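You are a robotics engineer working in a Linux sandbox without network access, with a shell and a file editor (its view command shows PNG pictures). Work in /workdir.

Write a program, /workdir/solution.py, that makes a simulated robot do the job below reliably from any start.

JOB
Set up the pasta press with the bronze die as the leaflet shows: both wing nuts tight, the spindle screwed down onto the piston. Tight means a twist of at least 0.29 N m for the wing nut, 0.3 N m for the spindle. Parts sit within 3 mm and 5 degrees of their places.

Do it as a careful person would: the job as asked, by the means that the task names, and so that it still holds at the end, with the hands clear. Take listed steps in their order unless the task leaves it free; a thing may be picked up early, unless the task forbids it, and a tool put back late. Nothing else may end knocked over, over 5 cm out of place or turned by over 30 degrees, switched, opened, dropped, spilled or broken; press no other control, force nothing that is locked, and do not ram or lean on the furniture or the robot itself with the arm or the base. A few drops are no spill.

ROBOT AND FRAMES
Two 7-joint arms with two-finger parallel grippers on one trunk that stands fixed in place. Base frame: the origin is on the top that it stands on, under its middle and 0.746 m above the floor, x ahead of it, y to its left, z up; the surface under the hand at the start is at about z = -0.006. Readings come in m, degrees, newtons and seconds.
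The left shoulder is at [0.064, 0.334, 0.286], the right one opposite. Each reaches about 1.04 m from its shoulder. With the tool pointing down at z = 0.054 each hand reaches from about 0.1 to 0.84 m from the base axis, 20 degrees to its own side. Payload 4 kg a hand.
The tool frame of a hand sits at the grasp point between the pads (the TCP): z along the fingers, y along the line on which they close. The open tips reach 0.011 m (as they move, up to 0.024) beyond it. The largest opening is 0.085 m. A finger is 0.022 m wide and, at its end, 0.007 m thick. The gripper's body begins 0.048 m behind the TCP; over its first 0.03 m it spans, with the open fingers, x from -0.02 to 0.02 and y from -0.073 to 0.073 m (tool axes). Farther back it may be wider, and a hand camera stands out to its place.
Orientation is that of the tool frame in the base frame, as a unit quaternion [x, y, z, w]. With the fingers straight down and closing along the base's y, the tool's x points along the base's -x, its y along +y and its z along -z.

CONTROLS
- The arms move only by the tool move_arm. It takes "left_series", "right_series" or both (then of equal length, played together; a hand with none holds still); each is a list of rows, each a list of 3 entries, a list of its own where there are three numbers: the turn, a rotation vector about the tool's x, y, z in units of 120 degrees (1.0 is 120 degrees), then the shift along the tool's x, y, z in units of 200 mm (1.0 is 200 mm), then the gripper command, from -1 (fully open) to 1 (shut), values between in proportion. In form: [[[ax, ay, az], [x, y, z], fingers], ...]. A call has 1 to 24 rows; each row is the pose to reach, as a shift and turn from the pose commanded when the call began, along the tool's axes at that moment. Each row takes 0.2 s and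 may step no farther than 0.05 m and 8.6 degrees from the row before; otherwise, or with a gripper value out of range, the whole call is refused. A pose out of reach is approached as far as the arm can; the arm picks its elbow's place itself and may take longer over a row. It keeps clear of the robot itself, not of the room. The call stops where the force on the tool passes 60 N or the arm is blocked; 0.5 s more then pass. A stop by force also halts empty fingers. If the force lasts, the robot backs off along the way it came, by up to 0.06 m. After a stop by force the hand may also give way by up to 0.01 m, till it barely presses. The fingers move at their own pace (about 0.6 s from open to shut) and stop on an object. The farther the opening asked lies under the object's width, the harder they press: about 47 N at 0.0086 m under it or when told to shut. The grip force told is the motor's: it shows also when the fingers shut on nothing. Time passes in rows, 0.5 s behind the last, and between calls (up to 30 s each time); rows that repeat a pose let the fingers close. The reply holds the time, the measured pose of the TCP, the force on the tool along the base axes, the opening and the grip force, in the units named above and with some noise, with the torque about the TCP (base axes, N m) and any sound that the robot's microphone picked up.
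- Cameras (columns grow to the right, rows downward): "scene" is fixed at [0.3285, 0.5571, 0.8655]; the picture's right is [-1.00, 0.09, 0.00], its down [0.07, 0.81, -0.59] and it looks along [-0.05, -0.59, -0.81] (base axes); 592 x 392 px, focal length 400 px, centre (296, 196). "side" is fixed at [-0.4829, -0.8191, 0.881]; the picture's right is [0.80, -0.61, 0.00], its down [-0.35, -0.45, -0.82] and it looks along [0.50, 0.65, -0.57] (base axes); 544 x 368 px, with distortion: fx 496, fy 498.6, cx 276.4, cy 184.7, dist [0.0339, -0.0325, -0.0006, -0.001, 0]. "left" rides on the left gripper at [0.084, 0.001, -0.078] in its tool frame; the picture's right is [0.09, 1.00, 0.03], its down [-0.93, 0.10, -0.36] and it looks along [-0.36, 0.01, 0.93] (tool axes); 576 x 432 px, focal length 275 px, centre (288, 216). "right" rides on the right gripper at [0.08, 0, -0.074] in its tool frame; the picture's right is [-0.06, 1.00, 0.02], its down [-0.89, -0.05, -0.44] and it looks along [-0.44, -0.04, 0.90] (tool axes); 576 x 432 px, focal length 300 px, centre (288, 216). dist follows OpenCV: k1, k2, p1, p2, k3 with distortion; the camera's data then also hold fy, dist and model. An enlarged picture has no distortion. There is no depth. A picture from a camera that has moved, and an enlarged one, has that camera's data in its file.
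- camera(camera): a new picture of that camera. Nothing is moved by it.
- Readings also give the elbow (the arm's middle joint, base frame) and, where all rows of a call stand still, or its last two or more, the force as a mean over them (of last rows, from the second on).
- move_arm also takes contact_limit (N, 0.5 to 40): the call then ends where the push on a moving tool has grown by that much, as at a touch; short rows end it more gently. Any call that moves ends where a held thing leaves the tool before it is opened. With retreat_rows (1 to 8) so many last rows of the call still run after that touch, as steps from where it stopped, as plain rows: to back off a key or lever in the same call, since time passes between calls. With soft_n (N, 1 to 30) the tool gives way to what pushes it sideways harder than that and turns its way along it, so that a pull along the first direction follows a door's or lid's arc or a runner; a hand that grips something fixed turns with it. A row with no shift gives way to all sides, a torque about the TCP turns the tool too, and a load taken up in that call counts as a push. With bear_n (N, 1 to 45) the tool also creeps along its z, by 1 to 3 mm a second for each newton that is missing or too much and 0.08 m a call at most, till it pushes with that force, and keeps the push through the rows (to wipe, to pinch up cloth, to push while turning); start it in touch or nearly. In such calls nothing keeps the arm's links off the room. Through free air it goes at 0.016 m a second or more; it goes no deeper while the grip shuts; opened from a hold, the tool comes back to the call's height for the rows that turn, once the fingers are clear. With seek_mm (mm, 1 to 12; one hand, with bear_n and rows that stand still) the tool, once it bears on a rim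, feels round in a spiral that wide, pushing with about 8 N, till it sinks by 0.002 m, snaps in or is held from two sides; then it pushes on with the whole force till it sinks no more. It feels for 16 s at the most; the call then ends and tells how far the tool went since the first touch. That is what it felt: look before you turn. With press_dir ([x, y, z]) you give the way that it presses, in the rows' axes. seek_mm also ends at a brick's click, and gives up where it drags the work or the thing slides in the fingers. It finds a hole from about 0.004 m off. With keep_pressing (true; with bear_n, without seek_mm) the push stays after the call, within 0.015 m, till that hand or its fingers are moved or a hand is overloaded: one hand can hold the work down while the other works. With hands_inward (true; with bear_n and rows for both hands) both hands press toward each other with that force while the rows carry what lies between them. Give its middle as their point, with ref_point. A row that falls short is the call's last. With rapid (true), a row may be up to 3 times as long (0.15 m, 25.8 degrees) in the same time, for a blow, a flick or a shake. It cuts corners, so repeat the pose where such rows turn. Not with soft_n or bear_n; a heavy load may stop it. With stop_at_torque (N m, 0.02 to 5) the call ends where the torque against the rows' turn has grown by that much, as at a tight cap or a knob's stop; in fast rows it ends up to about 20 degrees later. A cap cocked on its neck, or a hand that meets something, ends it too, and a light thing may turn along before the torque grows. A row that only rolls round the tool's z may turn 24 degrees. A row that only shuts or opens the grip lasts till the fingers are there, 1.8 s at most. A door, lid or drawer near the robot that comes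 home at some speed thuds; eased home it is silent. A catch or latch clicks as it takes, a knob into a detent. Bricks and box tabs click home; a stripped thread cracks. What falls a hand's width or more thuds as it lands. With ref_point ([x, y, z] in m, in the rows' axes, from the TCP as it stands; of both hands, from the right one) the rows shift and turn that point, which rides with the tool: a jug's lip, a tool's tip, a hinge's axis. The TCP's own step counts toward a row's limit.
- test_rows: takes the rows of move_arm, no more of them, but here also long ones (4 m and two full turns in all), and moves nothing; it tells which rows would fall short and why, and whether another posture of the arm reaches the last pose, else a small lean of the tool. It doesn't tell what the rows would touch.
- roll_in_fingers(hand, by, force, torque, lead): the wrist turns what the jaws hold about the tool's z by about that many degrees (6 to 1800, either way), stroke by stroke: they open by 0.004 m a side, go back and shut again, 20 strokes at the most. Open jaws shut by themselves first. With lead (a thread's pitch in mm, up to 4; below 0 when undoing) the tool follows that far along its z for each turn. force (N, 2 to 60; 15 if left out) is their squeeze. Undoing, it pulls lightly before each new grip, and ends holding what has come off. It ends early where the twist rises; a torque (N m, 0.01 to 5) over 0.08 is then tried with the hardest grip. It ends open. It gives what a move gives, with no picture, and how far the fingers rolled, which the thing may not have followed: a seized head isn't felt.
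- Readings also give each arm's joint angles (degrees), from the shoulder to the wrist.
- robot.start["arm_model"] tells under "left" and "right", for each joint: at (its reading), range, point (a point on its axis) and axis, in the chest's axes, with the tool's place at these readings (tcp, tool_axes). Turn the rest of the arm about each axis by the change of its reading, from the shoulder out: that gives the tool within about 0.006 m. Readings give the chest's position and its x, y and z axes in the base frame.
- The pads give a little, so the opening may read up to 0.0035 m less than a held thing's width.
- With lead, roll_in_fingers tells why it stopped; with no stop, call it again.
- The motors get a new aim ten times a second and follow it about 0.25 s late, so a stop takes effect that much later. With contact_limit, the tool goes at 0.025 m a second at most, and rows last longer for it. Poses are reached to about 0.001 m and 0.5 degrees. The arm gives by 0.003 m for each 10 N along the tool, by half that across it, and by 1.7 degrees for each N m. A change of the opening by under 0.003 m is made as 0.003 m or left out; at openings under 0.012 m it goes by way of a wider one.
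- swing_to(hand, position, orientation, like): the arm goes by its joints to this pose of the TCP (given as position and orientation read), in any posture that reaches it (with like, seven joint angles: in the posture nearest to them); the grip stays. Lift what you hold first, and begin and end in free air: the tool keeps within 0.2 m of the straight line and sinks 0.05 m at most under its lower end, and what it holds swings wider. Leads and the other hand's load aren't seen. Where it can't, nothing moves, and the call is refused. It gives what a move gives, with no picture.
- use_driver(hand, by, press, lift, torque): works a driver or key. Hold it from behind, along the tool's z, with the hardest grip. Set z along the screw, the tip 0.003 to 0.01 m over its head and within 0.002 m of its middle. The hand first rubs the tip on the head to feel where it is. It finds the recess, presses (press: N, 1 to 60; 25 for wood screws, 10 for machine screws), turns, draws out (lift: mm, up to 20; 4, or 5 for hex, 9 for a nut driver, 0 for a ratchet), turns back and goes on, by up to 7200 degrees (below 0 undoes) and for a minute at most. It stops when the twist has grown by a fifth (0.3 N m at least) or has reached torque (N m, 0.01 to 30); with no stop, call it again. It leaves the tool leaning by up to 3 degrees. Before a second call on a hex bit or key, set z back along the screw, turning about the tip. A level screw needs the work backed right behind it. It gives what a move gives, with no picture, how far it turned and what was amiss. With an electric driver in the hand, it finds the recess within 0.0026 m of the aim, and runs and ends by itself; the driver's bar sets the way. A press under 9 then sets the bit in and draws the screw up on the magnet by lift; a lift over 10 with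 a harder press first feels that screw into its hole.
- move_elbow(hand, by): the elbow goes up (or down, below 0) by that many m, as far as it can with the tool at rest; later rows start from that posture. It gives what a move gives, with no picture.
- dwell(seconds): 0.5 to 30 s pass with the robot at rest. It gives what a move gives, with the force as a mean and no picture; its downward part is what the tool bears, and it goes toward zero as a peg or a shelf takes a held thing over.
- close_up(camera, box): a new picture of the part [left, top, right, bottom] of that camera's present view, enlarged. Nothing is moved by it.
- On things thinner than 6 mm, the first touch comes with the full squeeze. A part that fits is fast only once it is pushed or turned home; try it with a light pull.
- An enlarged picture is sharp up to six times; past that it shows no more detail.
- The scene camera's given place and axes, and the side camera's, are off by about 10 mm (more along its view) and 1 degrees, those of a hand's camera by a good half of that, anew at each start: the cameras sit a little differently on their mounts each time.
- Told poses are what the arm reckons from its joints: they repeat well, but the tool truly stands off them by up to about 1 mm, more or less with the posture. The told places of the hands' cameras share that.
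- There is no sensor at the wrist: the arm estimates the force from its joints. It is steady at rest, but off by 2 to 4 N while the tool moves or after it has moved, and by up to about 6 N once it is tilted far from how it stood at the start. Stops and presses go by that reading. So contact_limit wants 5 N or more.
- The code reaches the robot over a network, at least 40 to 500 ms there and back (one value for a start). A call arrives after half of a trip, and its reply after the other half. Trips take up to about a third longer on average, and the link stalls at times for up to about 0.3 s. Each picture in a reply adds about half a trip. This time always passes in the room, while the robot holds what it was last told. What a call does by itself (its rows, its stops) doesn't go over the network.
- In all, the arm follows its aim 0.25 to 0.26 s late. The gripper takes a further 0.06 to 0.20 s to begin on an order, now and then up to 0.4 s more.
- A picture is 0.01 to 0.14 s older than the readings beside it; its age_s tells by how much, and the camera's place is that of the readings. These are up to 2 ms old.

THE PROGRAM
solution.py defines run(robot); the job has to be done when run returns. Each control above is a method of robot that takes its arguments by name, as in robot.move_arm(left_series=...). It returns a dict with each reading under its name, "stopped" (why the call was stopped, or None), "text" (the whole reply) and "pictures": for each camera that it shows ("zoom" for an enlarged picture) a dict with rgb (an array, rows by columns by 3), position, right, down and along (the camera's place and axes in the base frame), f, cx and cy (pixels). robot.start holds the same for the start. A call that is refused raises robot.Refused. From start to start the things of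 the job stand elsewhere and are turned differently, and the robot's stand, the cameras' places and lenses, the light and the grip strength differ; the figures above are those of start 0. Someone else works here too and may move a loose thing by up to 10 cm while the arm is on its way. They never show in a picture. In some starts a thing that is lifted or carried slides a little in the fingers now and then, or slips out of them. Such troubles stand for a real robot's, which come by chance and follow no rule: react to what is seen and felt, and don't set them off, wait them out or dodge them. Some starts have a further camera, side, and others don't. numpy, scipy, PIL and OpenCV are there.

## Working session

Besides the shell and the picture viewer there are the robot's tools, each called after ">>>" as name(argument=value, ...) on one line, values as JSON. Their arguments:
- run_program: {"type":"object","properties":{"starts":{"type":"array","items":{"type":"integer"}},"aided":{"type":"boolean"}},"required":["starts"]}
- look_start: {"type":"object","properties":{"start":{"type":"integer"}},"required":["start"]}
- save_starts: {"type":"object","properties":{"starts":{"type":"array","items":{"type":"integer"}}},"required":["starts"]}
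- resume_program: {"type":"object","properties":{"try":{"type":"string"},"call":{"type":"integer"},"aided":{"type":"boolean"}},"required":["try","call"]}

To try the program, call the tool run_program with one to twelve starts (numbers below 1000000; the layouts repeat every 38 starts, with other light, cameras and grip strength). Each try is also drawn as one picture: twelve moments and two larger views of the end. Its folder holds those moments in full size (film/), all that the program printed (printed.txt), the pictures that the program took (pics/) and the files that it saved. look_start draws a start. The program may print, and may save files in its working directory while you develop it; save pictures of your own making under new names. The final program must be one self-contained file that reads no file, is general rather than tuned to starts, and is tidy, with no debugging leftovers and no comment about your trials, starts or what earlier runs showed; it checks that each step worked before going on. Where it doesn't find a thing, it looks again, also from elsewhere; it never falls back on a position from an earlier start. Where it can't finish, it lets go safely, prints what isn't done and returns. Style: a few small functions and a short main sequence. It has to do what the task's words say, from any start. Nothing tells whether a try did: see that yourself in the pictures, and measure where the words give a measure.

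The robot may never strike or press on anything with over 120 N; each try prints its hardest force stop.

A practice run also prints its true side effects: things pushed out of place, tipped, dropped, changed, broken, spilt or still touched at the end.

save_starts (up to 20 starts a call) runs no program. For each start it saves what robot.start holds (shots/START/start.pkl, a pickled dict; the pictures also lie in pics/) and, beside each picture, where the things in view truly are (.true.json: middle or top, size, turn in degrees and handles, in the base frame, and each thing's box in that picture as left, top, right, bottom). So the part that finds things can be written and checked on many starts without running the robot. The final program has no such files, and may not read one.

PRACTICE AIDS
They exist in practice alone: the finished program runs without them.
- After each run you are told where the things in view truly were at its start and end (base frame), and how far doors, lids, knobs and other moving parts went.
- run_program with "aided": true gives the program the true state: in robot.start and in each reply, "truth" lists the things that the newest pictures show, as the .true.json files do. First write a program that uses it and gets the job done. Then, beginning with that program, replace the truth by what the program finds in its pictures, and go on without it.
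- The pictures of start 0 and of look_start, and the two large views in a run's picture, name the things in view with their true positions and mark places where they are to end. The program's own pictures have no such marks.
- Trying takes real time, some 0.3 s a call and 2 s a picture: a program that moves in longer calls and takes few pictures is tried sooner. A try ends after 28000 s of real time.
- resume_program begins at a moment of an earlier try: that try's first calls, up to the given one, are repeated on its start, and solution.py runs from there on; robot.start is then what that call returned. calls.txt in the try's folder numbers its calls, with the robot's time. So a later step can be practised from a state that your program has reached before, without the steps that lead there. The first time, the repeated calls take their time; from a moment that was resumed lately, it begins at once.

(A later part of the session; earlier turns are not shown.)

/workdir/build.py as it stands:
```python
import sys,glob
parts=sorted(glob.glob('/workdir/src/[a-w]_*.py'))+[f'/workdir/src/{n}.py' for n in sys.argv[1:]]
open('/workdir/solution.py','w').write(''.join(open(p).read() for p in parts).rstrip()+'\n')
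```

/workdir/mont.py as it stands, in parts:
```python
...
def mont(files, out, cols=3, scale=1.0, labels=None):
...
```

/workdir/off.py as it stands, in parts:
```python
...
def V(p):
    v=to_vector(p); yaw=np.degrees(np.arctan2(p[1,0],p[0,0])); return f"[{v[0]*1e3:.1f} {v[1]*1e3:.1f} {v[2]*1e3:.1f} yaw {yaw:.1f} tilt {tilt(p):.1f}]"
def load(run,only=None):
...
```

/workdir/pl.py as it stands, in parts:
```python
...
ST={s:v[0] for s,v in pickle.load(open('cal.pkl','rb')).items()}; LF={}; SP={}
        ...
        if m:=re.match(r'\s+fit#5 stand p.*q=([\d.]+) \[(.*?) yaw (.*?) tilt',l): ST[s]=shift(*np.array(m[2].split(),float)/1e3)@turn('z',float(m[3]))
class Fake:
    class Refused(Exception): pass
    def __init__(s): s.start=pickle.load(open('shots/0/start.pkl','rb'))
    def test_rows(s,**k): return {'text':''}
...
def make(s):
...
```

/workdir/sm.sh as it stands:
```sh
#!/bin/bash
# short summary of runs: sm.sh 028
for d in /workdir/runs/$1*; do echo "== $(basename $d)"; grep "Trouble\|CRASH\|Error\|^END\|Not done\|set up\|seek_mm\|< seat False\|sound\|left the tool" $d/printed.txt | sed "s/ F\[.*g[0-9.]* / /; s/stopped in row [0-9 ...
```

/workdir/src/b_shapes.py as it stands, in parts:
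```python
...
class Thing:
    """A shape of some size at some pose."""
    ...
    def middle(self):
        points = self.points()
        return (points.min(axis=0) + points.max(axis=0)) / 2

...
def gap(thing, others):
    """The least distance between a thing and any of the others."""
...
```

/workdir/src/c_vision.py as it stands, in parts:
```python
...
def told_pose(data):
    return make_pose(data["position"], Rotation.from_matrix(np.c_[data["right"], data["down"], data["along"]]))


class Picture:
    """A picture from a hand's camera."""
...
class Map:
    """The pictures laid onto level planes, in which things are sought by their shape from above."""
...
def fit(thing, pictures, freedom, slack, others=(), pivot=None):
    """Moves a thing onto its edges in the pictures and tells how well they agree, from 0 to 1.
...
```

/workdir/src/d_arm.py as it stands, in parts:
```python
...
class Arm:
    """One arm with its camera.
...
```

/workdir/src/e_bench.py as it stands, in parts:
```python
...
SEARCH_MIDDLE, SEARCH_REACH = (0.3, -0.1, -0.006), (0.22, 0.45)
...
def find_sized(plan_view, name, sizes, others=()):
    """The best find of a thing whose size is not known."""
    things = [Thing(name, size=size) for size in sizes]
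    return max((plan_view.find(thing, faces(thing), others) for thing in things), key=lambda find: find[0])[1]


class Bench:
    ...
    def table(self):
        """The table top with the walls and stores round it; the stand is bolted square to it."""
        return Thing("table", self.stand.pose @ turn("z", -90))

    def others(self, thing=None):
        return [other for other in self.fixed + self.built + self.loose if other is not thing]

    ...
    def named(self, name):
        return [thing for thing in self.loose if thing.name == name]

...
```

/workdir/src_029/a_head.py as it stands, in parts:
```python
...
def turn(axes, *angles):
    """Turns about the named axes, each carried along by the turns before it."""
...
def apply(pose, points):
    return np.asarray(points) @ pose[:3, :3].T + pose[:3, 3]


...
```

```bash
cd /workdir; rm -rf /tmp/src_bak_061; cp -r src /tmp/src_bak_061; ./sm.sh 061 | grep -v "^bronze die \[\|the held thing left the tool; the commanded pose is now the measured one" | cut -c1-120; python3 build.py; python3 -c "
import ast;ast.parse(open('solution.py').read())"; grep -n "print(\|open(\|pickle\|truth\|TODO\|time\." solution.py; wc solution.py; python3 - <<'E'
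import ast,re
s=open('/workdir/solution.py').read(); t=ast.parse(s)
names=[n.name for n in ast.walk(t) if isinstance(n,(ast.FunctionDef,ast.ClassDef))]+[x.id for n in t.body if isinstance(n,ast.Assign) for tt in n.targets for x in ast.walk(tt) if isinstance(x,ast.Name)]+[a.asname or a.name for n in t.body if isinstance(n,(ast.Import,ast.ImportFrom)) for a in n.names]
print('unused:',[n for n in names if len(re.findall(r'\b'+n+r'\b',s))<2])
print('longest:',sorted(((n.end_lineno-n.lineno+1,n.name) for n in ast.walk(t) if isinstance(n,ast.FunctionDef)),reverse=True)[:6])
E
```

```text
== 061_start76
The press is set up.
END c888 t1609 r1780 cpu187 mem337
6.27 2.74 0.96 0.45 6.58 2.94 0.80 0.59 -0.25 0.48 0.10 14.72 4.99 1.21 0.91 
== 061_start77
The press is set up.
END c808 t1478 r1485 cpu163 mem335
5.67 2.25 0.83 0.21 5.94 2.59 0.64 0.30 0.14 0.14 0.05 12.00 3.45 1.08 0.79 
== 061_start79
   c152 t230 r {} [213.2 376.6 61.9 yaw 74.8 tilt 174.9] left the tool; the commanded pose is now the 
   c185 t293 r {} [213.9 374.9 62.1 yaw 75.1 tilt 174.9] left the tool; the commanded pose is now the 
The press is set up.
END c958 t1785 r1838 cpu219 mem326
4.89 2.44 0.83 0.36 4.79 2.42 0.75 0.56 -0.26 0.37 0.15 11.72 4.19 1.21 0.69 
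== 061_start80
The press is set up.
END c853 t1582 r1647 cpu172 mem327
6.44 2.56 0.78 0.71 0.37 6.47 2.65 0.87 0.47 -0.21 0.21 -0.09 12.52 3.73 0.95 0.92 
== 061_start82
Trouble: the barrel is no longer where it was
The press is set up.
END c930 t1741 r1794 cpu178 mem333
8.25 3.38 1.41 0.49 8.37 3.27 0.71 0.34 -0.50 0.24 -0.02 14.44 4.15 1.01 0.90 
== 061_start88
The press is set up.
END c890 t1671 r1720 cpu184 mem332
6.01 2.89 0.87 0.47 6.28 2.61 0.99 0.64 0.28 -0.27 0.49 0.16 10.76 3.86 1.20 0.91 
== 061_start89
The press is set up.
END c871 t1766 r1761 cpu173 mem329
5.79 2.87 0.69 0.66 0.31 5.81 2.74 0.88 0.52 -0.02 0.32 -0.05 13.12 4.27 1.14 0.91 
== 061_start90
   c740 t1240 r {} [409.7 -1.1 223.0 yaw 38.2 tilt 179.6] left the tool; the commanded pose is now the 
The press is set up.
END c921 t1566 r1664 cpu197 mem340
6.09 2.70 0.98 0.31 6.32 2.67 0.94 0.40 -0.13 0.37 0.17 10.62 4.00 1.14 0.65 
1458:            print("Trouble:", trouble)
1477:    print("Not done: " + "; ".join(step[0] for step in steps) if steps else "The press is set up.")
 1477  8132 66502 solution.py
unused: []
longest: [(32, 'fit'), (23, 'seat'), (23, 'find'), (20, 'wind'), (17, 'locate'), (16, 'find_stand')]
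```

>>> run_program(starts=[20,21,22,23,24,25,26,27])

```text
start 20: the program ran to its end; ended at 1558 s after 861 calls; force stops 0; side effects: none; picture: runs/062_start20/film.png
truly, at the start (base frame, m): bronze die middle [0.449, 0.142, 0.0], turned 17.0 degrees; loaded barrel middle [0.342, 0.346, 0.031], turned 172.0 degrees; piston middle [0.205, 0.144, 0.011], turned 167.0 degrees; yoke middle [0.159, 0.022, 0.008], turned 24.0 degrees; wing nut middle [0.329, -0.237, 0.039], turned 178.0 degrees; wing nut middle [0.328, -0.317, 0.039], turned -130.0 degrees; spindle middle [0.27, -0.163, 0.038], turned -18.0 degrees; steel ribbon die middle [0.378, 0.266, 0.0], turned -123.0 degrees; leaflet middle [0.619, 0.073, 0.119], turned -93.0 degrees; parts block middle [0.327, -0.227, 0.014], turned -82.0 degrees
truly, at the end (base frame, m): bronze die middle [0.32, 0.056, 0.051], turned 1.0 degrees; loaded barrel middle [0.319, 0.056, 0.088], turned 127.0 degrees; piston middle [0.32, 0.057, 0.12], turned 152.0 degrees; yoke middle [0.32, 0.056, 0.141], turned 89.0 degrees; wing nut middle [0.32, 0.112, 0.149], turned 125.0 degrees; wing nut middle [0.319, 0.0, 0.149], turned -81.0 degrees; spindle middle [0.32, 0.056, 0.184], turned -103.0 degrees; parts block middle [0.327, -0.227, 0.014], turned -82.0 degrees; flour bag middle [0.657, -0.377, 0.088]
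The press is set up.

start 21: the program ran to its end; ended at 118 s after 94 calls; force stops 0; side effects: none; picture: runs/062_start21/film.png
truly, at the start (base frame, m): bronze die middle [0.11, -0.126, 0.004], turned -87.0 degrees; loaded barrel middle [0.094, 0.165, 0.033], turned -118.0 degrees; piston middle [0.245, 0.303, 0.014], turned 2.0 degrees; yoke middle [0.382, -0.447, 0.011], turned -65.0 degrees; wing nut middle [0.471, -0.1, 0.04], turned 54.0 degrees; wing nut middle [0.507, -0.184, 0.04], turned 39.0 degrees; spindle middle [0.431, -0.296, 0.008], turned 81.0 degrees; leaflet middle [0.547, 0.073, 0.132], turned -38.0 degrees; parts block middle [0.459, -0.117, 0.017], turned -46.0 degrees; steel ribbon die middle [0.148, 0.087, 0.004], turned -21.0 degrees
truly, at the end (base frame, m): bronze die middle [0.11, -0.126, 0.004], turned -87.0 degrees; loaded barrel middle [0.094, 0.165, 0.033], turned -118.0 degrees; piston middle [0.245, 0.303, 0.014], turned 2.0 degrees; yoke middle [0.382, -0.447, 0.011], turned -65.0 degrees; wing nut middle [0.471, -0.1, 0.04], turned 54.0 degrees; wing nut middle [0.507, -0.184, 0.04], turned 39.0 degrees; spindle middle [0.431, -0.296, 0.008], turned 81.0 degrees; leaflet middle [0.547, 0.073, 0.132], turned -38.0 degrees
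Trouble: the left arm finds no clear way
Trouble: the left arm finds no clear way
Trouble: the left arm finds no clear way
Trouble: the left arm finds no clear way
Trouble: the left arm finds no clear way
Trouble: the left arm finds no clear way
Trouble: the left arm finds no clear way
Trouble: the left arm finds no clear way
Trouble: the left arm finds no clear way
Trouble: the left arm finds no clear way
Trouble: the left arm finds no clear way
Trouble: the left arm finds no clear way
Trouble: the left arm finds no clear way
Trouble: the left arm finds no clear way
Trouble: the left arm finds no clear way
Trouble: the left arm finds no clear way
Not done: find the parts; put in the bronze die; put on the barrel; push in the piston; put on the yoke; start the first wing nut; run down the first wing nut; start the second wing nut; tighten the second wing nut; tighten the first wing nut; start the spindle; tighten the spindle

start 22: the program ran to its end; ended at 1806 s after 957 calls; force stops 0; side effects: none; picture: runs/062_start22/film.png
truly, at the start (base frame, m): bronze die middle [0.234, 0.216, 0.007], turned -47.0 degrees; loaded barrel middle [0.444, 0.317, 0.038], turned -93.0 degrees; piston middle [0.125, 0.175, 0.018], turned 135.0 degrees; yoke middle [0.154, -0.187, 0.015], turned 75.0 degrees; wing nut middle [0.296, -0.111, 0.046], turned -164.0 degrees; wing nut middle [0.28, -0.158, 0.046], turned 79.0 degrees; spindle middle [0.201, -0.409, 0.011], turned -78.0 degrees; flour bag middle [0.548, -0.418, 0.1]; leaflet middle [0.529, -0.094, 0.129], turned -107.0 degrees; steel ribbon die middle [0.354, 0.252, 0.007], turned -78.0 degrees; flour bag middle [0.563, -0.558, 0.1]; parts block middle [0.301, -0.102, 0.021], turned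 -121.0 degrees
truly, at the end (base frame, m): bronze die middle [0.239, 0.045, 0.059], turned -83.0 degrees; loaded barrel middle [0.239, 0.046, 0.095], turned -145.0 degrees; piston middle [0.239, 0.046, 0.128], turned 113.0 degrees; yoke middle [0.239, 0.045, 0.15], turned 83.0 degrees; wing nut middle [0.246, 0.102, 0.158], turned 16.0 degrees; wing nut middle [0.232, -0.012, 0.158], turned 98.0 degrees; spindle middle [0.239, 0.045, 0.193], turned 55.0 degrees; flour bag middle [0.548, -0.418, 0.1]; flour bag middle [0.563, -0.558, 0.1]
The press is set up.

start 23: the program ran to its end; ended at 2171 s after 1068 calls; force stops 0; side effects: none; picture: runs/062_start23/film.png
truly, at the start (base frame, m): bronze die middle [0.287, 0.051, 0.006], turned -51.0 degrees; loaded barrel middle [0.458, 0.139, 0.038], turned -84.0 degrees; piston middle [0.46, -0.03, 0.017], turned 22.0 degrees; yoke middle [0.235, -0.363, 0.014], turned 38.0 degrees; wing nut middle [0.416, -0.315, 0.046], turned 82.0 degrees; wing nut middle [0.413, -0.367, 0.046], turned 165.0 degrees; spindle middle [0.438, -0.168, 0.01], turned 96.0 degrees; parts block middle [0.428, -0.279, 0.021], turned -96.0 degrees; flour bag middle [0.718, -0.48, 0.095]; leaflet middle [0.639, 0.026, 0.133], turned -93.0 degrees; flour bag middle [0.724, -0.639, 0.095]; steel ribbon die middle [0.326, 0.14, 0.006], turned -38.0 degrees
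truly, at the end (base frame, m): bronze die middle [0.319, -0.077, 0.058], turned -79.0 degrees; loaded barrel middle [0.319, -0.077, 0.095], turned -110.0 degrees; piston middle [0.319, -0.076, 0.128], turned 17.0 degrees; yoke middle [0.319, -0.077, 0.149], turned -88.0 degrees; wing nut middle [0.317, -0.02, 0.158], turned -164.0 degrees; wing nut middle [0.322, -0.134, 0.158], turned 142.0 degrees; spindle middle [0.438, -0.169, 0.01], turned 96.0 degrees; parts block middle [0.427, -0.279, 0.021], turned -96.0 degrees; steel ribbon die middle [0.326, 0.14, 0.006], turned -38.0 degrees
Trouble: the piston is no longer where it was
Trouble: the left arm stopped: stopped in row 6 (left hand): the held thing left the tool; the commanded pose is now the measured one
Trouble: the left arm stopped: stopped in row 16 (left hand): the held thing left the tool; the commanded pose is now the measured one
Trouble: the spindle cannot be gripped
Trouble: the spindle cannot be gripped
Trouble: the spindle cannot be gripped
Trouble: the spindle cannot be gripped
Trouble: the spindle cannot be gripped
Trouble: the spindle cannot be gripped
Trouble: the spindle cannot be gripped
Trouble: the spindle cannot be gripped
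Not done: start the spindle; tighten the spindle

start 24: the program ran to its end; ended at 1910 s after 932 calls; force stops 0; side effects: none; picture: runs/062_start24/film.png
truly, at the start (base frame, m): bronze die middle [0.383, 0.008, 0.005], turned -84.0 degrees; loaded barrel middle [0.443, 0.324, 0.037], turned -76.0 degrees; piston middle [0.378, 0.397, 0.016], turned -28.0 degrees; yoke middle [0.288, -0.282, 0.013], turned -121.0 degrees; wing nut middle [0.404, -0.246, 0.044], turned 40.0 degrees; wing nut middle [0.443, -0.299, 0.044], turned 123.0 degrees; spindle middle [0.138, -0.145, 0.009], turned 159.0 degrees; leaflet middle [0.563, 0.031, 0.141], turned -85.0 degrees; steel ribbon die middle [0.321, 0.27, 0.005], turned -109.0 degrees; parts block middle [0.418, -0.237, 0.02], turned -57.0 degrees
truly, at the end (base frame, m): bronze die middle [0.279, 0.029, 0.057], turned -95.0 degrees; loaded barrel middle [0.279, 0.029, 0.093], turned -130.0 degrees; piston middle [0.279, 0.029, 0.126], turned -82.0 degrees; yoke middle [0.279, 0.029, 0.147], turned -86.0 degrees; wing nut middle [0.282, -0.028, 0.156], turned 159.0 degrees; wing nut middle [0.275, 0.086, 0.156], turned -175.0 degrees; spindle middle [0.279, 0.029, 0.19], turned 108.0 degrees; flour bag middle [0.657, -0.381, 0.097]; parts block middle [0.418, -0.237, 0.02], turned -57.0 degrees; steel ribbon die middle [0.321, 0.27, 0.005], turned -109.0 degrees
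Trouble: the left arm stopped: stopped in row 4 (left hand): the held thing left the tool; the commanded pose is now the measured one
The press is set up.

start 25: the program ran to its end; ended at 1751 s after 936 calls; force stops 0; side effects: none; picture: runs/062_start25/film.png
truly, at the start (base frame, m): bronze die middle [0.188, 0.308, 0.006], turned 117.0 degrees; loaded barrel middle [0.213, 0.439, 0.037], turned 138.0 degrees; piston middle [0.336, 0.464, 0.017], turned 93.0 degrees; yoke middle [0.182, -0.122, 0.014], turned 92.0 degrees; wing nut middle [0.351, -0.156, 0.045], turned -148.0 degrees; wing nut middle [0.319, -0.228, 0.045], turned -20.0 degrees; spindle middle [0.109, 0.093, 0.01], turned -10.0 degrees; leaflet middle [0.505, 0.095, 0.142], turned -92.0 degrees; parts block middle [0.336, -0.148, 0.02], turned -96.0 degrees; steel ribbon die middle [0.346, 0.266, 0.006], turned -97.0 degrees; flour bag middle [0.585, -0.3, 0.103]
truly, at the end (base frame, m): bronze die middle [0.245, 0.116, 0.057], turned 114.0 degrees; loaded barrel middle [0.245, 0.115, 0.093], turned 165.0 degrees; piston middle [0.246, 0.115, 0.125], turned 12.0 degrees; yoke middle [0.245, 0.115, 0.146], turned 88.0 degrees; wing nut middle [0.247, 0.172, 0.155], turned 131.0 degrees; wing nut middle [0.243, 0.06, 0.155], turned 15.0 degrees; spindle middle [0.245, 0.115, 0.189], turned -132.0 degrees; flour bag middle [0.585, -0.3, 0.103]; flour bag middle [0.576, -0.447, 0.103]; parts block middle [0.336, -0.148, 0.02], turned -96.0 degrees
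Trouble: the barrel is no longer where it was
Trouble: the left arm stopped: stopped in row 3 (left hand): the held thing left the tool; the commanded pose is now the measured one
The press is set up.

start 26: the program ran to its end; ended at 1822 s after 908 calls; force stops 0; side effects: none; picture: runs/062_start26/film.png
truly, at the start (base frame, m): bronze die middle [0.463, 0.264, 0.007], turned -113.0 degrees; loaded barrel middle [0.441, -0.004, 0.039], turned 19.0 degrees; piston middle [0.253, 0.207, 0.018], turned 25.0 degrees; yoke middle [0.221, -0.142, 0.015], turned 178.0 degrees; wing nut middle [0.445, -0.283, 0.046], turned -68.0 degrees; wing nut middle [0.442, -0.336, 0.046], turned -121.0 degrees; spindle middle [0.451, -0.161, 0.011], turned -94.0 degrees; parts block middle [0.448, -0.273, 0.021], turned -106.0 degrees; steel ribbon die middle [0.422, 0.117, 0.007], turned -146.0 degrees; leaflet middle [0.636, 0.04, 0.134], turned -94.0 degrees; flour bag middle [0.692, -0.397, 0.101]
truly, at the end (base frame, m): bronze die middle [0.319, -0.032, 0.059], turned -141.0 degrees; loaded barrel middle [0.319, -0.032, 0.096], turned 21.0 degrees; piston middle [0.319, -0.031, 0.129], turned -4.0 degrees; yoke middle [0.319, -0.032, 0.15], turned 92.0 degrees; wing nut middle [0.316, 0.025, 0.159], turned -89.0 degrees; wing nut middle [0.321, -0.089, 0.159], turned 39.0 degrees; spindle middle [0.451, -0.161, 0.011], turned -94.0 degrees; parts block middle [0.448, -0.273, 0.021], turned -106.0 degrees; flour bag middle [0.692, -0.397, 0.101]
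Trouble: the spindle cannot be gripped
Trouble: the spindle cannot be gripped
Trouble: the spindle cannot be gripped
Trouble: the spindle cannot be gripped
Trouble: the spindle cannot be gripped
Trouble: the spindle cannot be gripped
Trouble: the spindle cannot be gripped
Trouble: the spindle cannot be gripped
Not done: start the spindle; tighten the spindle

start 27: the program ran to its end; ended at 1573 s after 907 calls; force stops 0; side effects: none; picture: runs/062_start27/film.png
truly, at the start (base frame, m): bronze die middle [0.214, -0.107, 0.0], turned 6.0 degrees; loaded barrel middle [0.479, 0.247, 0.03], turned -131.0 degrees; piston middle [0.362, 0.204, 0.011], turned 34.0 degrees; yoke middle [0.231, -0.236, 0.008], turned -105.0 degrees; wing nut middle [0.395, -0.331, 0.037], turned 34.0 degrees; wing nut middle [0.42, -0.392, 0.037], turned -116.0 degrees; spindle middle [0.516, -0.382, 0.004], turned 122.0 degrees; leaflet middle [0.588, -0.05, 0.136], turned -81.0 degrees; parts block middle [0.388, -0.337, 0.014], turned -78.0 degrees; flour bag middle [0.696, -0.423, 0.09], turned -124.0 degrees; steel ribbon die middle [0.324, 0.102, 0.0], turned -78.0 degrees
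truly, at the end (base frame, m): bronze die middle [0.292, -0.067, 0.05], turned 134.0 degrees; loaded barrel middle [0.292, -0.067, 0.084], turned 119.0 degrees; piston middle [0.293, -0.068, 0.115], turned 13.0 degrees; yoke middle [0.292, -0.068, 0.136], turned -85.0 degrees; wing nut middle [0.287, -0.013, 0.144], turned 161.0 degrees; wing nut middle [0.297, -0.121, 0.144], turned -98.0 degrees; spindle middle [0.292, -0.068, 0.177], turned 72.0 degrees; parts block middle [0.388, -0.337, 0.014], turned -78.0 degrees
Trouble: the left arm stopped: stopped in row 5 (left hand): the held thing left the tool; the commanded pose is now the measured one
The press is set up.
```

```bash
cd /workdir; ls runs/062_start21/pics | head -40; head -30 runs/062_start21/calls.txt | cut -c1-160
```

```text
000_left.json
000_left.png
000_right.json
000_right.png
000_scene.json
000_scene.png
000_side.json
000_side.png
010_left.json
010_left.png
014_left.json
014_left.png
019_zoom.json
019_zoom.png
024_zoom.json
024_zoom.png
029_zoom.json
029_zoom.png
033_zoom.json
033_zoom.png
038_zoom.json
038_zoom.png
042_zoom.json
042_zoom.png
047_zoom.json
047_zoom.png
1 2.9 s swing_to
2 7.5 s swing_to
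3 7.6 s test_rows
4 7.7 s test_rows
5 11.1 s move_arm
6 11.8 s move_arm
7 12.6 s move_arm
8 12.7 s camera
9 12.8 s test_rows
10 12.9 s test_rows
11 14.9 s move_arm
12 14.9 s camera
13 15.7 s test_rows
14 15.8 s test_rows
15 18.4 s move_arm
16 18.5 s close_up
17 18.6 s test_rows
18 18.7 s test_rows
19 21.7 s move_arm
20 22.4 s move_arm
21 22.5 s close_up
22 22.7 s test_rows
23 22.8 s test_rows
24 25.1 s move_arm
25 25.2 s close_up
26 25.3 s test_rows
27 25.4 s test_rows
28 28.6 s move_arm
29 28.7 s close_up
30 28.8 s test_rows
```

View /workdir/runs/062_start21/film.png

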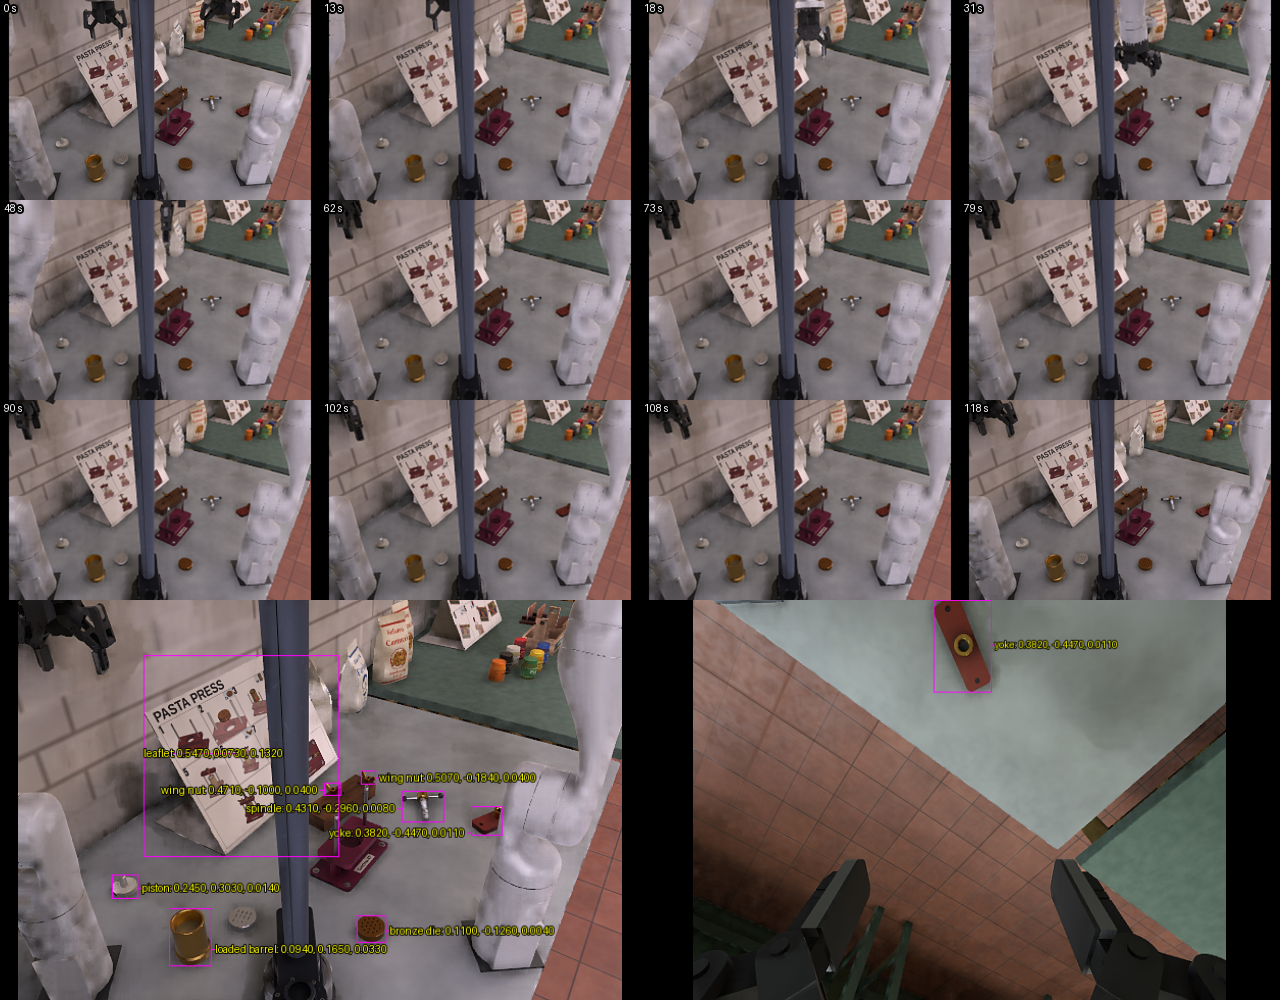

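View /workdir/runs/062_start26/film.png

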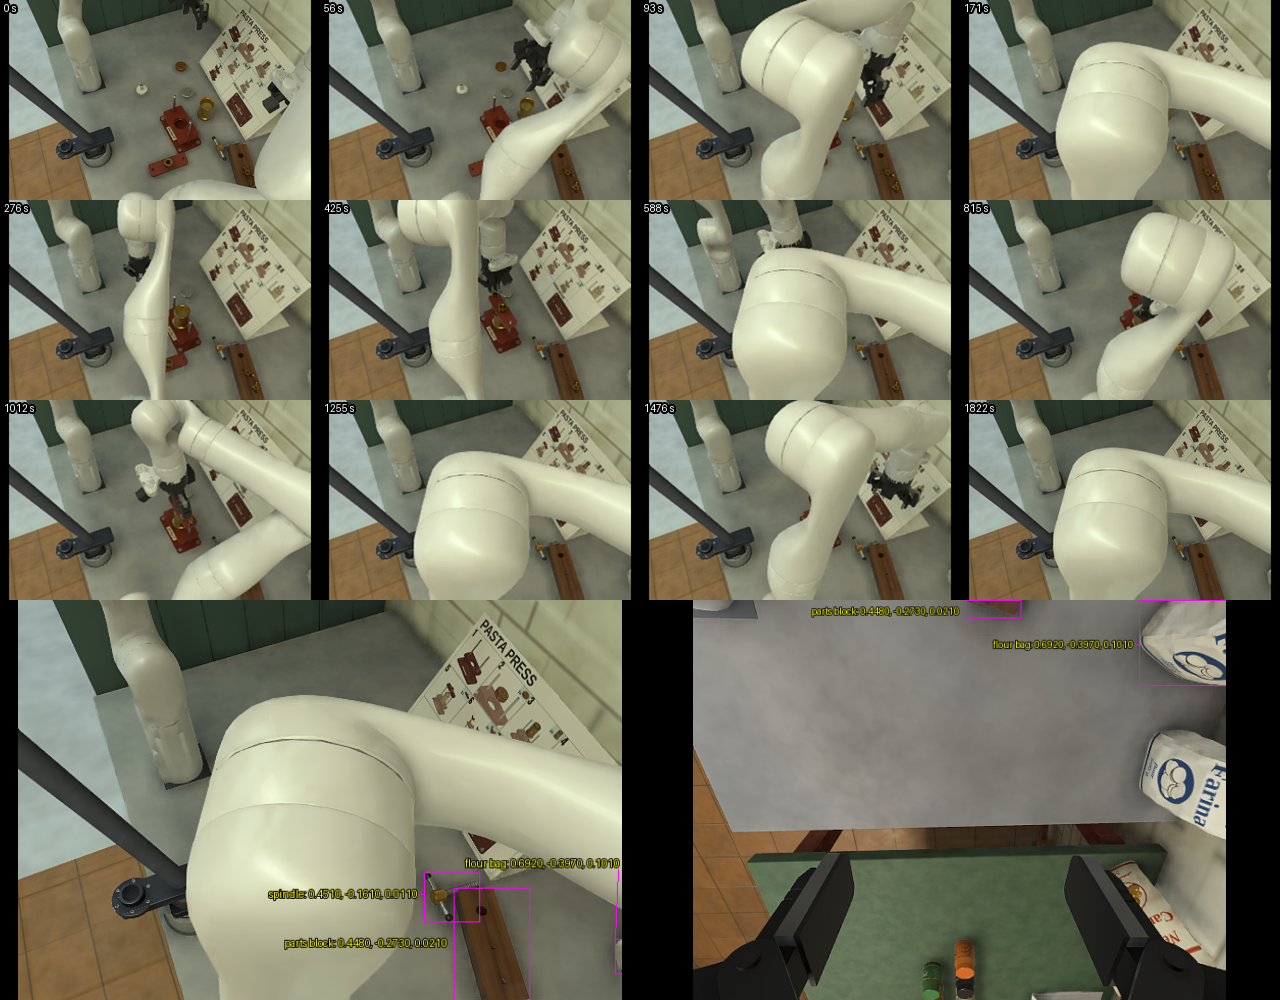

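>>> save_starts(starts=[20,21,22,23,24,25,26,27,59,97])

```text
shots/20: start.pkl, pics/000_scene.true.json, pics/000_right.true.json, pics/000_left.true.json, pics/000_side.true.json
shots/21: start.pkl, pics/000_scene.true.json, pics/000_right.true.json, pics/000_left.true.json, pics/000_side.true.json
shots/22: start.pkl, pics/000_scene.true.json, pics/000_right.true.json, pics/000_left.true.json, pics/000_side.true.json
shots/23: start.pkl, pics/000_scene.true.json, pics/000_right.true.json, pics/000_left.true.json, pics/000_side.true.json
shots/24: start.pkl, pics/000_scene.true.json, pics/000_right.true.json, pics/000_left.true.json, pics/000_side.true.json
shots/25: start.pkl, pics/000_scene.true.json, pics/000_right.true.json, pics/000_left.true.json, pics/000_side.true.json
shots/26: start.pkl, pics/000_scene.true.json, pics/000_right.true.json, pics/000_left.true.json, pics/000_side.true.json
shots/27: start.pkl, pics/000_scene.true.json, pics/000_right.true.json, pics/000_left.true.json, pics/000_side.true.json
shots/59: start.pkl, pics/000_scene.true.json, pics/000_right.true.json, pics/000_left.true.json, pics/000_side.true.json
shots/97: start.pkl, pics/000_scene.true.json, pics/000_right.true.json, pics/000_left.true.json, pics/000_side.true.json
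```

```bash
cd /workdir && cat mont.py tr.py; ls runs/062_start23/pics | tail -12; ls runs/062_start26/pics | tail -12; ls runs/062_start21/pics | tail -3; cat runs/062_start26/pics/$(ls runs/062_start26/pics | grep json | tail -1)
```

```text
import sys, numpy as np, cv2
def mont(files, out, cols=3, scale=1.0, labels=None):
    ims=[cv2.imread(f) if isinstance(f,str) else f for f in files]
    ims=[cv2.resize(i,None,fx=scale,fy=scale,interpolation=cv2.INTER_AREA if scale<1 else cv2.INTER_CUBIC) for i in ims]
    h=max(i.shape[0] for i in ims); w=max(i.shape[1] for i in ims)
    rows=(len(ims)+cols-1)//cols
    M=np.zeros((rows*h,cols*w,3),np.uint8)
    for k,i in enumerate(ims):
        M[k//cols*h:k//cols*h+i.shape[0],k%cols*w:k%cols*w+i.shape[1]]=i
        l=labels[k] if labels else (files[k][-30:] if isinstance(files[k],str) else '')
        cv2.putText(M,str(l),(k%cols*w+3,k//cols*h+13),0,0.45,(0,255,255),1)
    cv2.imwrite(out,M)
if __name__=='__main__':
    mont(sys.argv[4:],sys.argv[1],int(sys.argv[2]),float(sys.argv[3]))
import json,glob
def truth(s):
    T={}
    for f in glob.glob(f'/workdir/shots/{s}/pics/*.true.json'):
        for t in json.load(open(f))['things']:
            T[(t['name'],tuple(t['centre']))]=t
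    return [t for k,t in sorted(T.items())]
948_zoom.json
948_zoom.png
949_zoom.json
949_zoom.png
980_zoom.json
980_zoom.png
984_zoom.json
984_zoom.png
985_zoom.json
985_zoom.png
986_zoom.json
986_zoom.png
925_zoom.json
925_zoom.png
926_zoom.json
926_zoom.png
949_zoom.json
949_zoom.png
953_zoom.json
953_zoom.png
954_zoom.json
954_zoom.png
955_zoom.json
955_zoom.png
042_zoom.png
047_zoom.json
047_zoom.png
{"position": [0.5345, -0.1047, 0.356], "right": [0.5047, -0.8631, 0.0183], "down": [-0.83, -0.4793, 0.2854], "along": [-0.2376, -0.1592, -0.9582], "f": 977.3, "cx": 347.9, "cy": 118.3, "age_s": 0.052}
```

```bash
cd /workdir && python3 mont.py v/a.png 3 0.9 runs/062_start23/pics/{980,984}_zoom.png runs/062_start21/pics/010_left.png runs/062_start26/pics/{949,953}_zoom.png  runs/062_start21/pics/000_side.png; python3 - <<'E'
import pickle,numpy as np
for s in (20,21,59,97,22):
    d=pickle.load(open(f'shots/{s}/start.pkl','rb')); print(s,d['left_position'],d['right_position'],d['left_joint angles'],d['right_joint angles'])
E
```

```text
20 [0.4136, 0.2019, 0.3061] [0.3294, -0.1825, 0.3829] [-24.8, 18.4, -59.2, 94.3, 16.1, 76.5, 143.0] [27.0, -1.0, -1.4, 93.5, 0.0, 87.4, 151.6]
21 [0.4445, 0.1196, 0.3258] [0.4976, -0.3018, 0.3242] [2.6, 22.1, -38.8, 80.6, 13.8, 82.1, 138.6] [-39.3, 41.6, -86.0, 80.4, 41.6, 94.5, 138.7]
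59 [0.541, 0.0502, 0.3107] [0.4186, -0.3464, 0.3229] [19.0, 37.2, -24.5, 56.1, 14.5, 89.2, 141.0] [-59.3, 35.3, -94.8, 94.3, 35.1, 89.2, 142.9]
97 [0.4557, 0.061, 0.4068] [0.3674, -0.2764, 0.3942] [27.4, 23.9, -12.0, 58.3, 4.9, 98.1, 142.4] [116.4, -29.3, 68.5, 92.4, 27.5, 98.3, 133.6]
22 [0.4339, 0.1517, 0.3546] [0.461, -0.2869, 0.3502] [-2.5, 17.9, -39.2, 80.5, 11.1, 85.5, 143.8] [-41.9, 32.4, -82.4, 82.7, 32.0, 92.1, 142.2]
```

View /workdir/v/a.png

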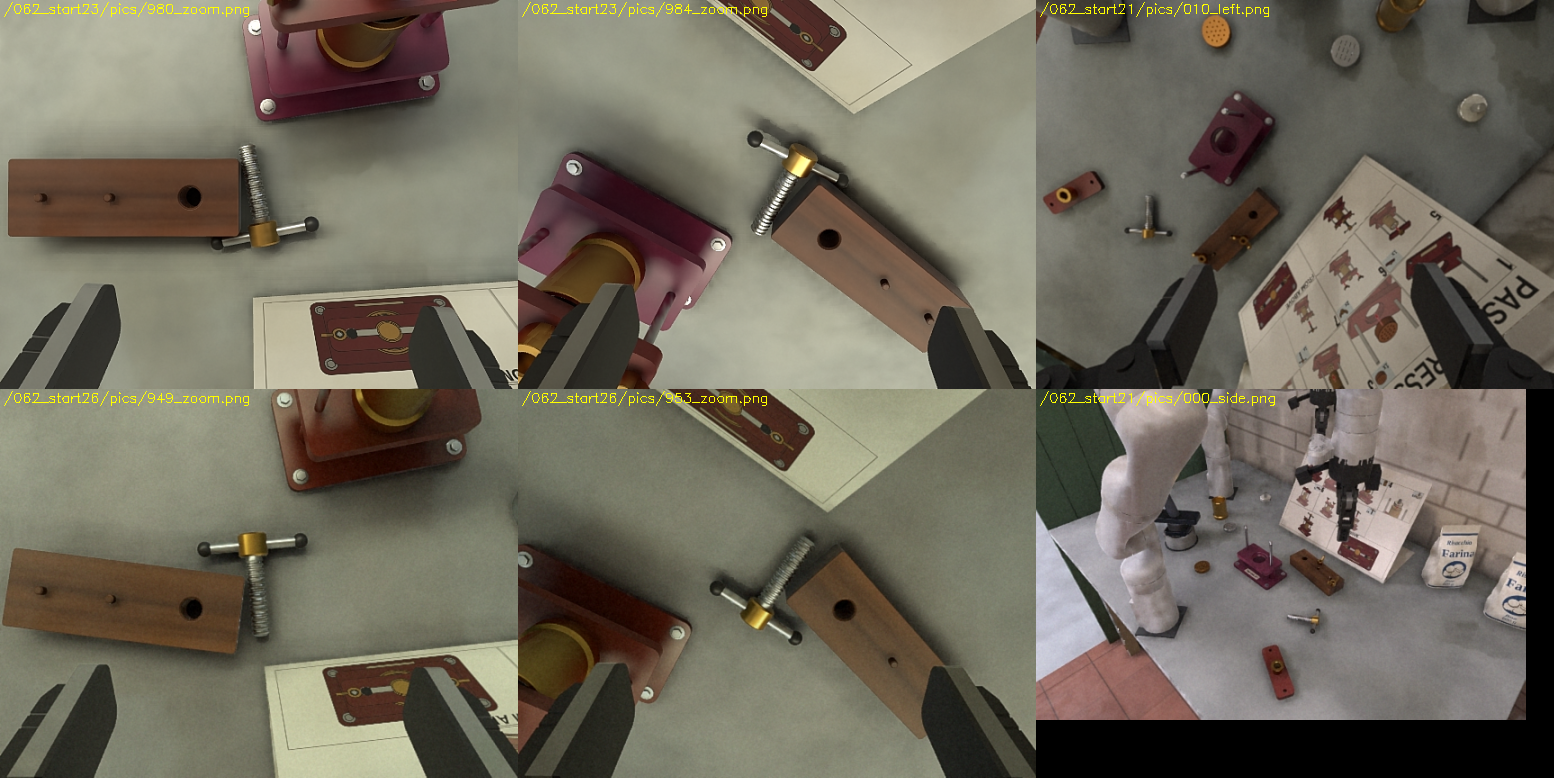

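```bash
cd /workdir && export OMP_NUM_THREADS=1
cat > st2.py <<'E'
"""stand poses of layouts from final-build runs (pics only) -> st2.pkl"""
from off import *
import json,os
def pics(run,names):
    st=pickle.load(open(f'shots/{int(run.split("start")[1])%38}/start.pkl','rb')); a=Arm(types.SimpleNamespace(start=st),'left'); out=[]
    for n in names:
        d=json.load(open(f'runs/{run}/pics/{n}.json')); d['rgb']=cv2.imread(f'runs/{run}/pics/{n}.png')[...,::-1].copy()
        p=told_pose(d)@inv(a.mount); a.reply=dict(a.reply,left_position=p[:3,3],left_orientation=Rotation.from_matrix(p[:3,:3]).as_quat()); out.append(Picture(d,a))
    return out
if __name__=='__main__':
  R=pickle.load(open('st2.pkl','rb')) if os.path.exists('st2.pkl') else {}
  for run in sys.argv[1:]:
    s=int(run.split('start')[1])%38; names=sorted((os.path.basename(f)[:-5] for f in glob.glob(f'runs/{run}/pics/*.json') if '/000' not in f),key=lambda n:int(n.split('_')[0]))[:9]
    P=pics(run,names); st=find_sized(Map(P[:2],np.array(SEARCH_MIDDLE),SEARCH_REACH,.003),'stand',np.arange(.94,1.07,.03))
    for sl in (.018,.008,.004): q=fit(st,P[2:],[.02,.02,.01,0,0,5,.03]+[.005]*3+[.6]*3,sl)
    R[s]=st.pose; print(s,names[:2],V(st.pose),round(q,2))
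  pickle.dump(R,open('st2.pkl','wb'))
E
python3 st2.py 062_start2{0,1,2,3,4,5,6,7}; sed -i "s/^class Fake:/ST.update(pickle.load(open('st2.pkl','rb')))\nclass Fake:/" pl.py
cat > /tmp/g.py <<'E'
import sys; sys.path.insert(0,'/workdir')
from pl import *
for s in sorted(ST):
    b=make(s); out=[]
    for t in b.loose:
        if t.name in('wing nut',): continue
        g,n=min((gap(t,[o]),o.name) for o in b.others(t)+[Thing('trunk')] if o.name!='wing nut')
        if g<.025: out.append(f"{t.name[:4]}-{n[:4]} {g*1e3:.0f}")
    T=inv(b.table.pose); print(s,'leaf',(apply(T,b.fixed[1].middle())[:2]*100).round(),'block',(apply(T,b.named('block')[0].middle())[:2]*100).round(),', '.join(out))
E
python3 /tmp/g.py
```

```text
20 ['007_left', '012_left'] [319.3 56.5 -7.0 yaw 89.3 tilt 0.0] 0.83
21 ['010_left', '014_left'] [288.7 -114.5 -2.7 yaw 141.6 tilt 0.0] 0.81
22 ['007_left', '012_left'] [238.6 44.8 -1.8 yaw 83.0 tilt 0.0] 0.8
23 ['009_left', '013_left'] [318.7 -76.9 -0.6 yaw 92.4 tilt 0.0] 0.84
24 ['009_left', '013_left'] [279.5 29.6 -1.7 yaw 93.9 tilt 0.0] 0.84
25 ['008_left', '012_left'] [245.1 115.8 -0.8 yaw 87.5 tilt 0.0] 0.86
26 ['007_left', '012_left'] [318.7 -32.3 -1.0 yaw 92.1 tilt 0.0] 0.83
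27 ['010_left', '015_left'] [291.8 -67.1 -7.0 yaw 94.9 tilt 0.0] 0.83
0 leaf [33.  2.] block [  2. -27.] bloc-spin 15, spin-bloc 15
1 leaf [32.  6.] block [  3. -29.] 
2 leaf [27.  6.] block [ 12. -29.] 
3 leaf [33. -8.] block [ 12. -23.] barr-spin 12, spin-stan 0
4 leaf [32. -7.] block [ 11. -28.] bloc-spin 11, spin-bloc 11
5 leaf [33. -9.] block [ 10. -24.] yoke-stan 12
6 leaf [32.  8.] block [ 12. -24.] 
7 leaf [32.  1.] block [  4. -30.] 
8 leaf [33.  8.] block [ -5. -33.] stee-stan 21, yoke-stan 19
9 leaf [30.  7.] block [  9. -26.] yoke-stan 13
10 leaf [ 33. -10.] block [ 15. -25.] 
11 leaf [32. -4.] block [ 16. -27.] barr-stan 1
12 leaf [34. 10.] block [ -3. -21.] 
13 leaf [33.  3.] block [  9. -24.] bloc-yoke 17, pist-stan 1, yoke-bloc 17
14 leaf [32.  9.] block [  7. -21.] barr-trun 11, pist-stan 13
15 leaf [31. -0.] block [ 12. -22.] 
16 leaf [32.  7.] block [ 14. -24.] pist-stan 12
17 leaf [29.  7.] block [  7. -21.] 
18 leaf [31.  1.] block [  4. -27.] bron-stan 23
19 leaf [27.  4.] block [ 11. -31.] spin-stan 7
20 leaf [30.  2.] block [  1. -28.] bloc-spin 8, spin-bloc 8
21 leaf [31. -9.] block [ 10. -14.] 
22 leaf [ 31. -10.] block [  8. -14.] bloc-stan 20
23 leaf [32.  9.] block [ 10. -21.] bron-stan 18, bloc-spin 4, spin-bloc 4
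24 leaf [28. -2.] block [ 12. -28.] 
25 leaf [26. -1.] block [ 10. -26.] 
26 leaf [32.  6.] block [ 12. -25.] bloc-spin 8, spin-bloc 8, yoke-stan 2
27 leaf [30. -1.] block [  7. -28.] bron-stan 10, yoke-stan 23
```

```bash
cd /workdir && export OMP_NUM_THREADS=1; cat > /tmp/w.py <<'E'
import sys; sys.path.insert(0,'/workdir')
from pl import *
ims=[];L=[]
for s,cam in [(21,'scene'),(21,'side'),(59,'scene'),(97,'scene'),(12,'scene'),(50,'scene'),(26,'scene'),(25,'scene'),(97,'side')]:
    st=pickle.load(open(f'shots/{s}/start.pkl','rb'))
    if cam not in st['pictures']: continue
    d=st['pictures'][cam]; im=d['rgb'][...,::-1].copy(); C=inv(told_pose(d))@ST[s%38]@turn('z',-90)
    def ln(a,b,col):
        p=apply(C,np.linspace(a,b,300)); p=p[p[:,2]>.05]
        for u,v in p[:,:2]/p[:,2:]*d['f']+[d['cx'],d['cy']]:
            if 0<=u<im.shape[1] and 0<=v<im.shape[0]: im[int(v),int(u)]=col
    ln([.44,-.8,0],[.44,.66,0],(0,255,0)); ln([-.45,.66,0],[.44,.66,0],(0,255,0)); ln([.44,.66,0],[.44,.66,.9],(0,255,0)); ln([-.4,.66,0],[-.4,-.8,0],(0,0,255))
    for z in(0,.21): ln([.28,-.31,z],[.28,-.81,z],(255,255,0)); ln([.28,-.31,z],[.44,-.31,z],(255,255,0))
    ims.append(cv2.resize(im,(520,int(520*im.shape[0]/im.shape[1])))); L.append(f'{s} {cam}')
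mont(ims,'v/a.png',3,1,L)
E
python3 /tmp/w.py
```

```text
(no output)
```

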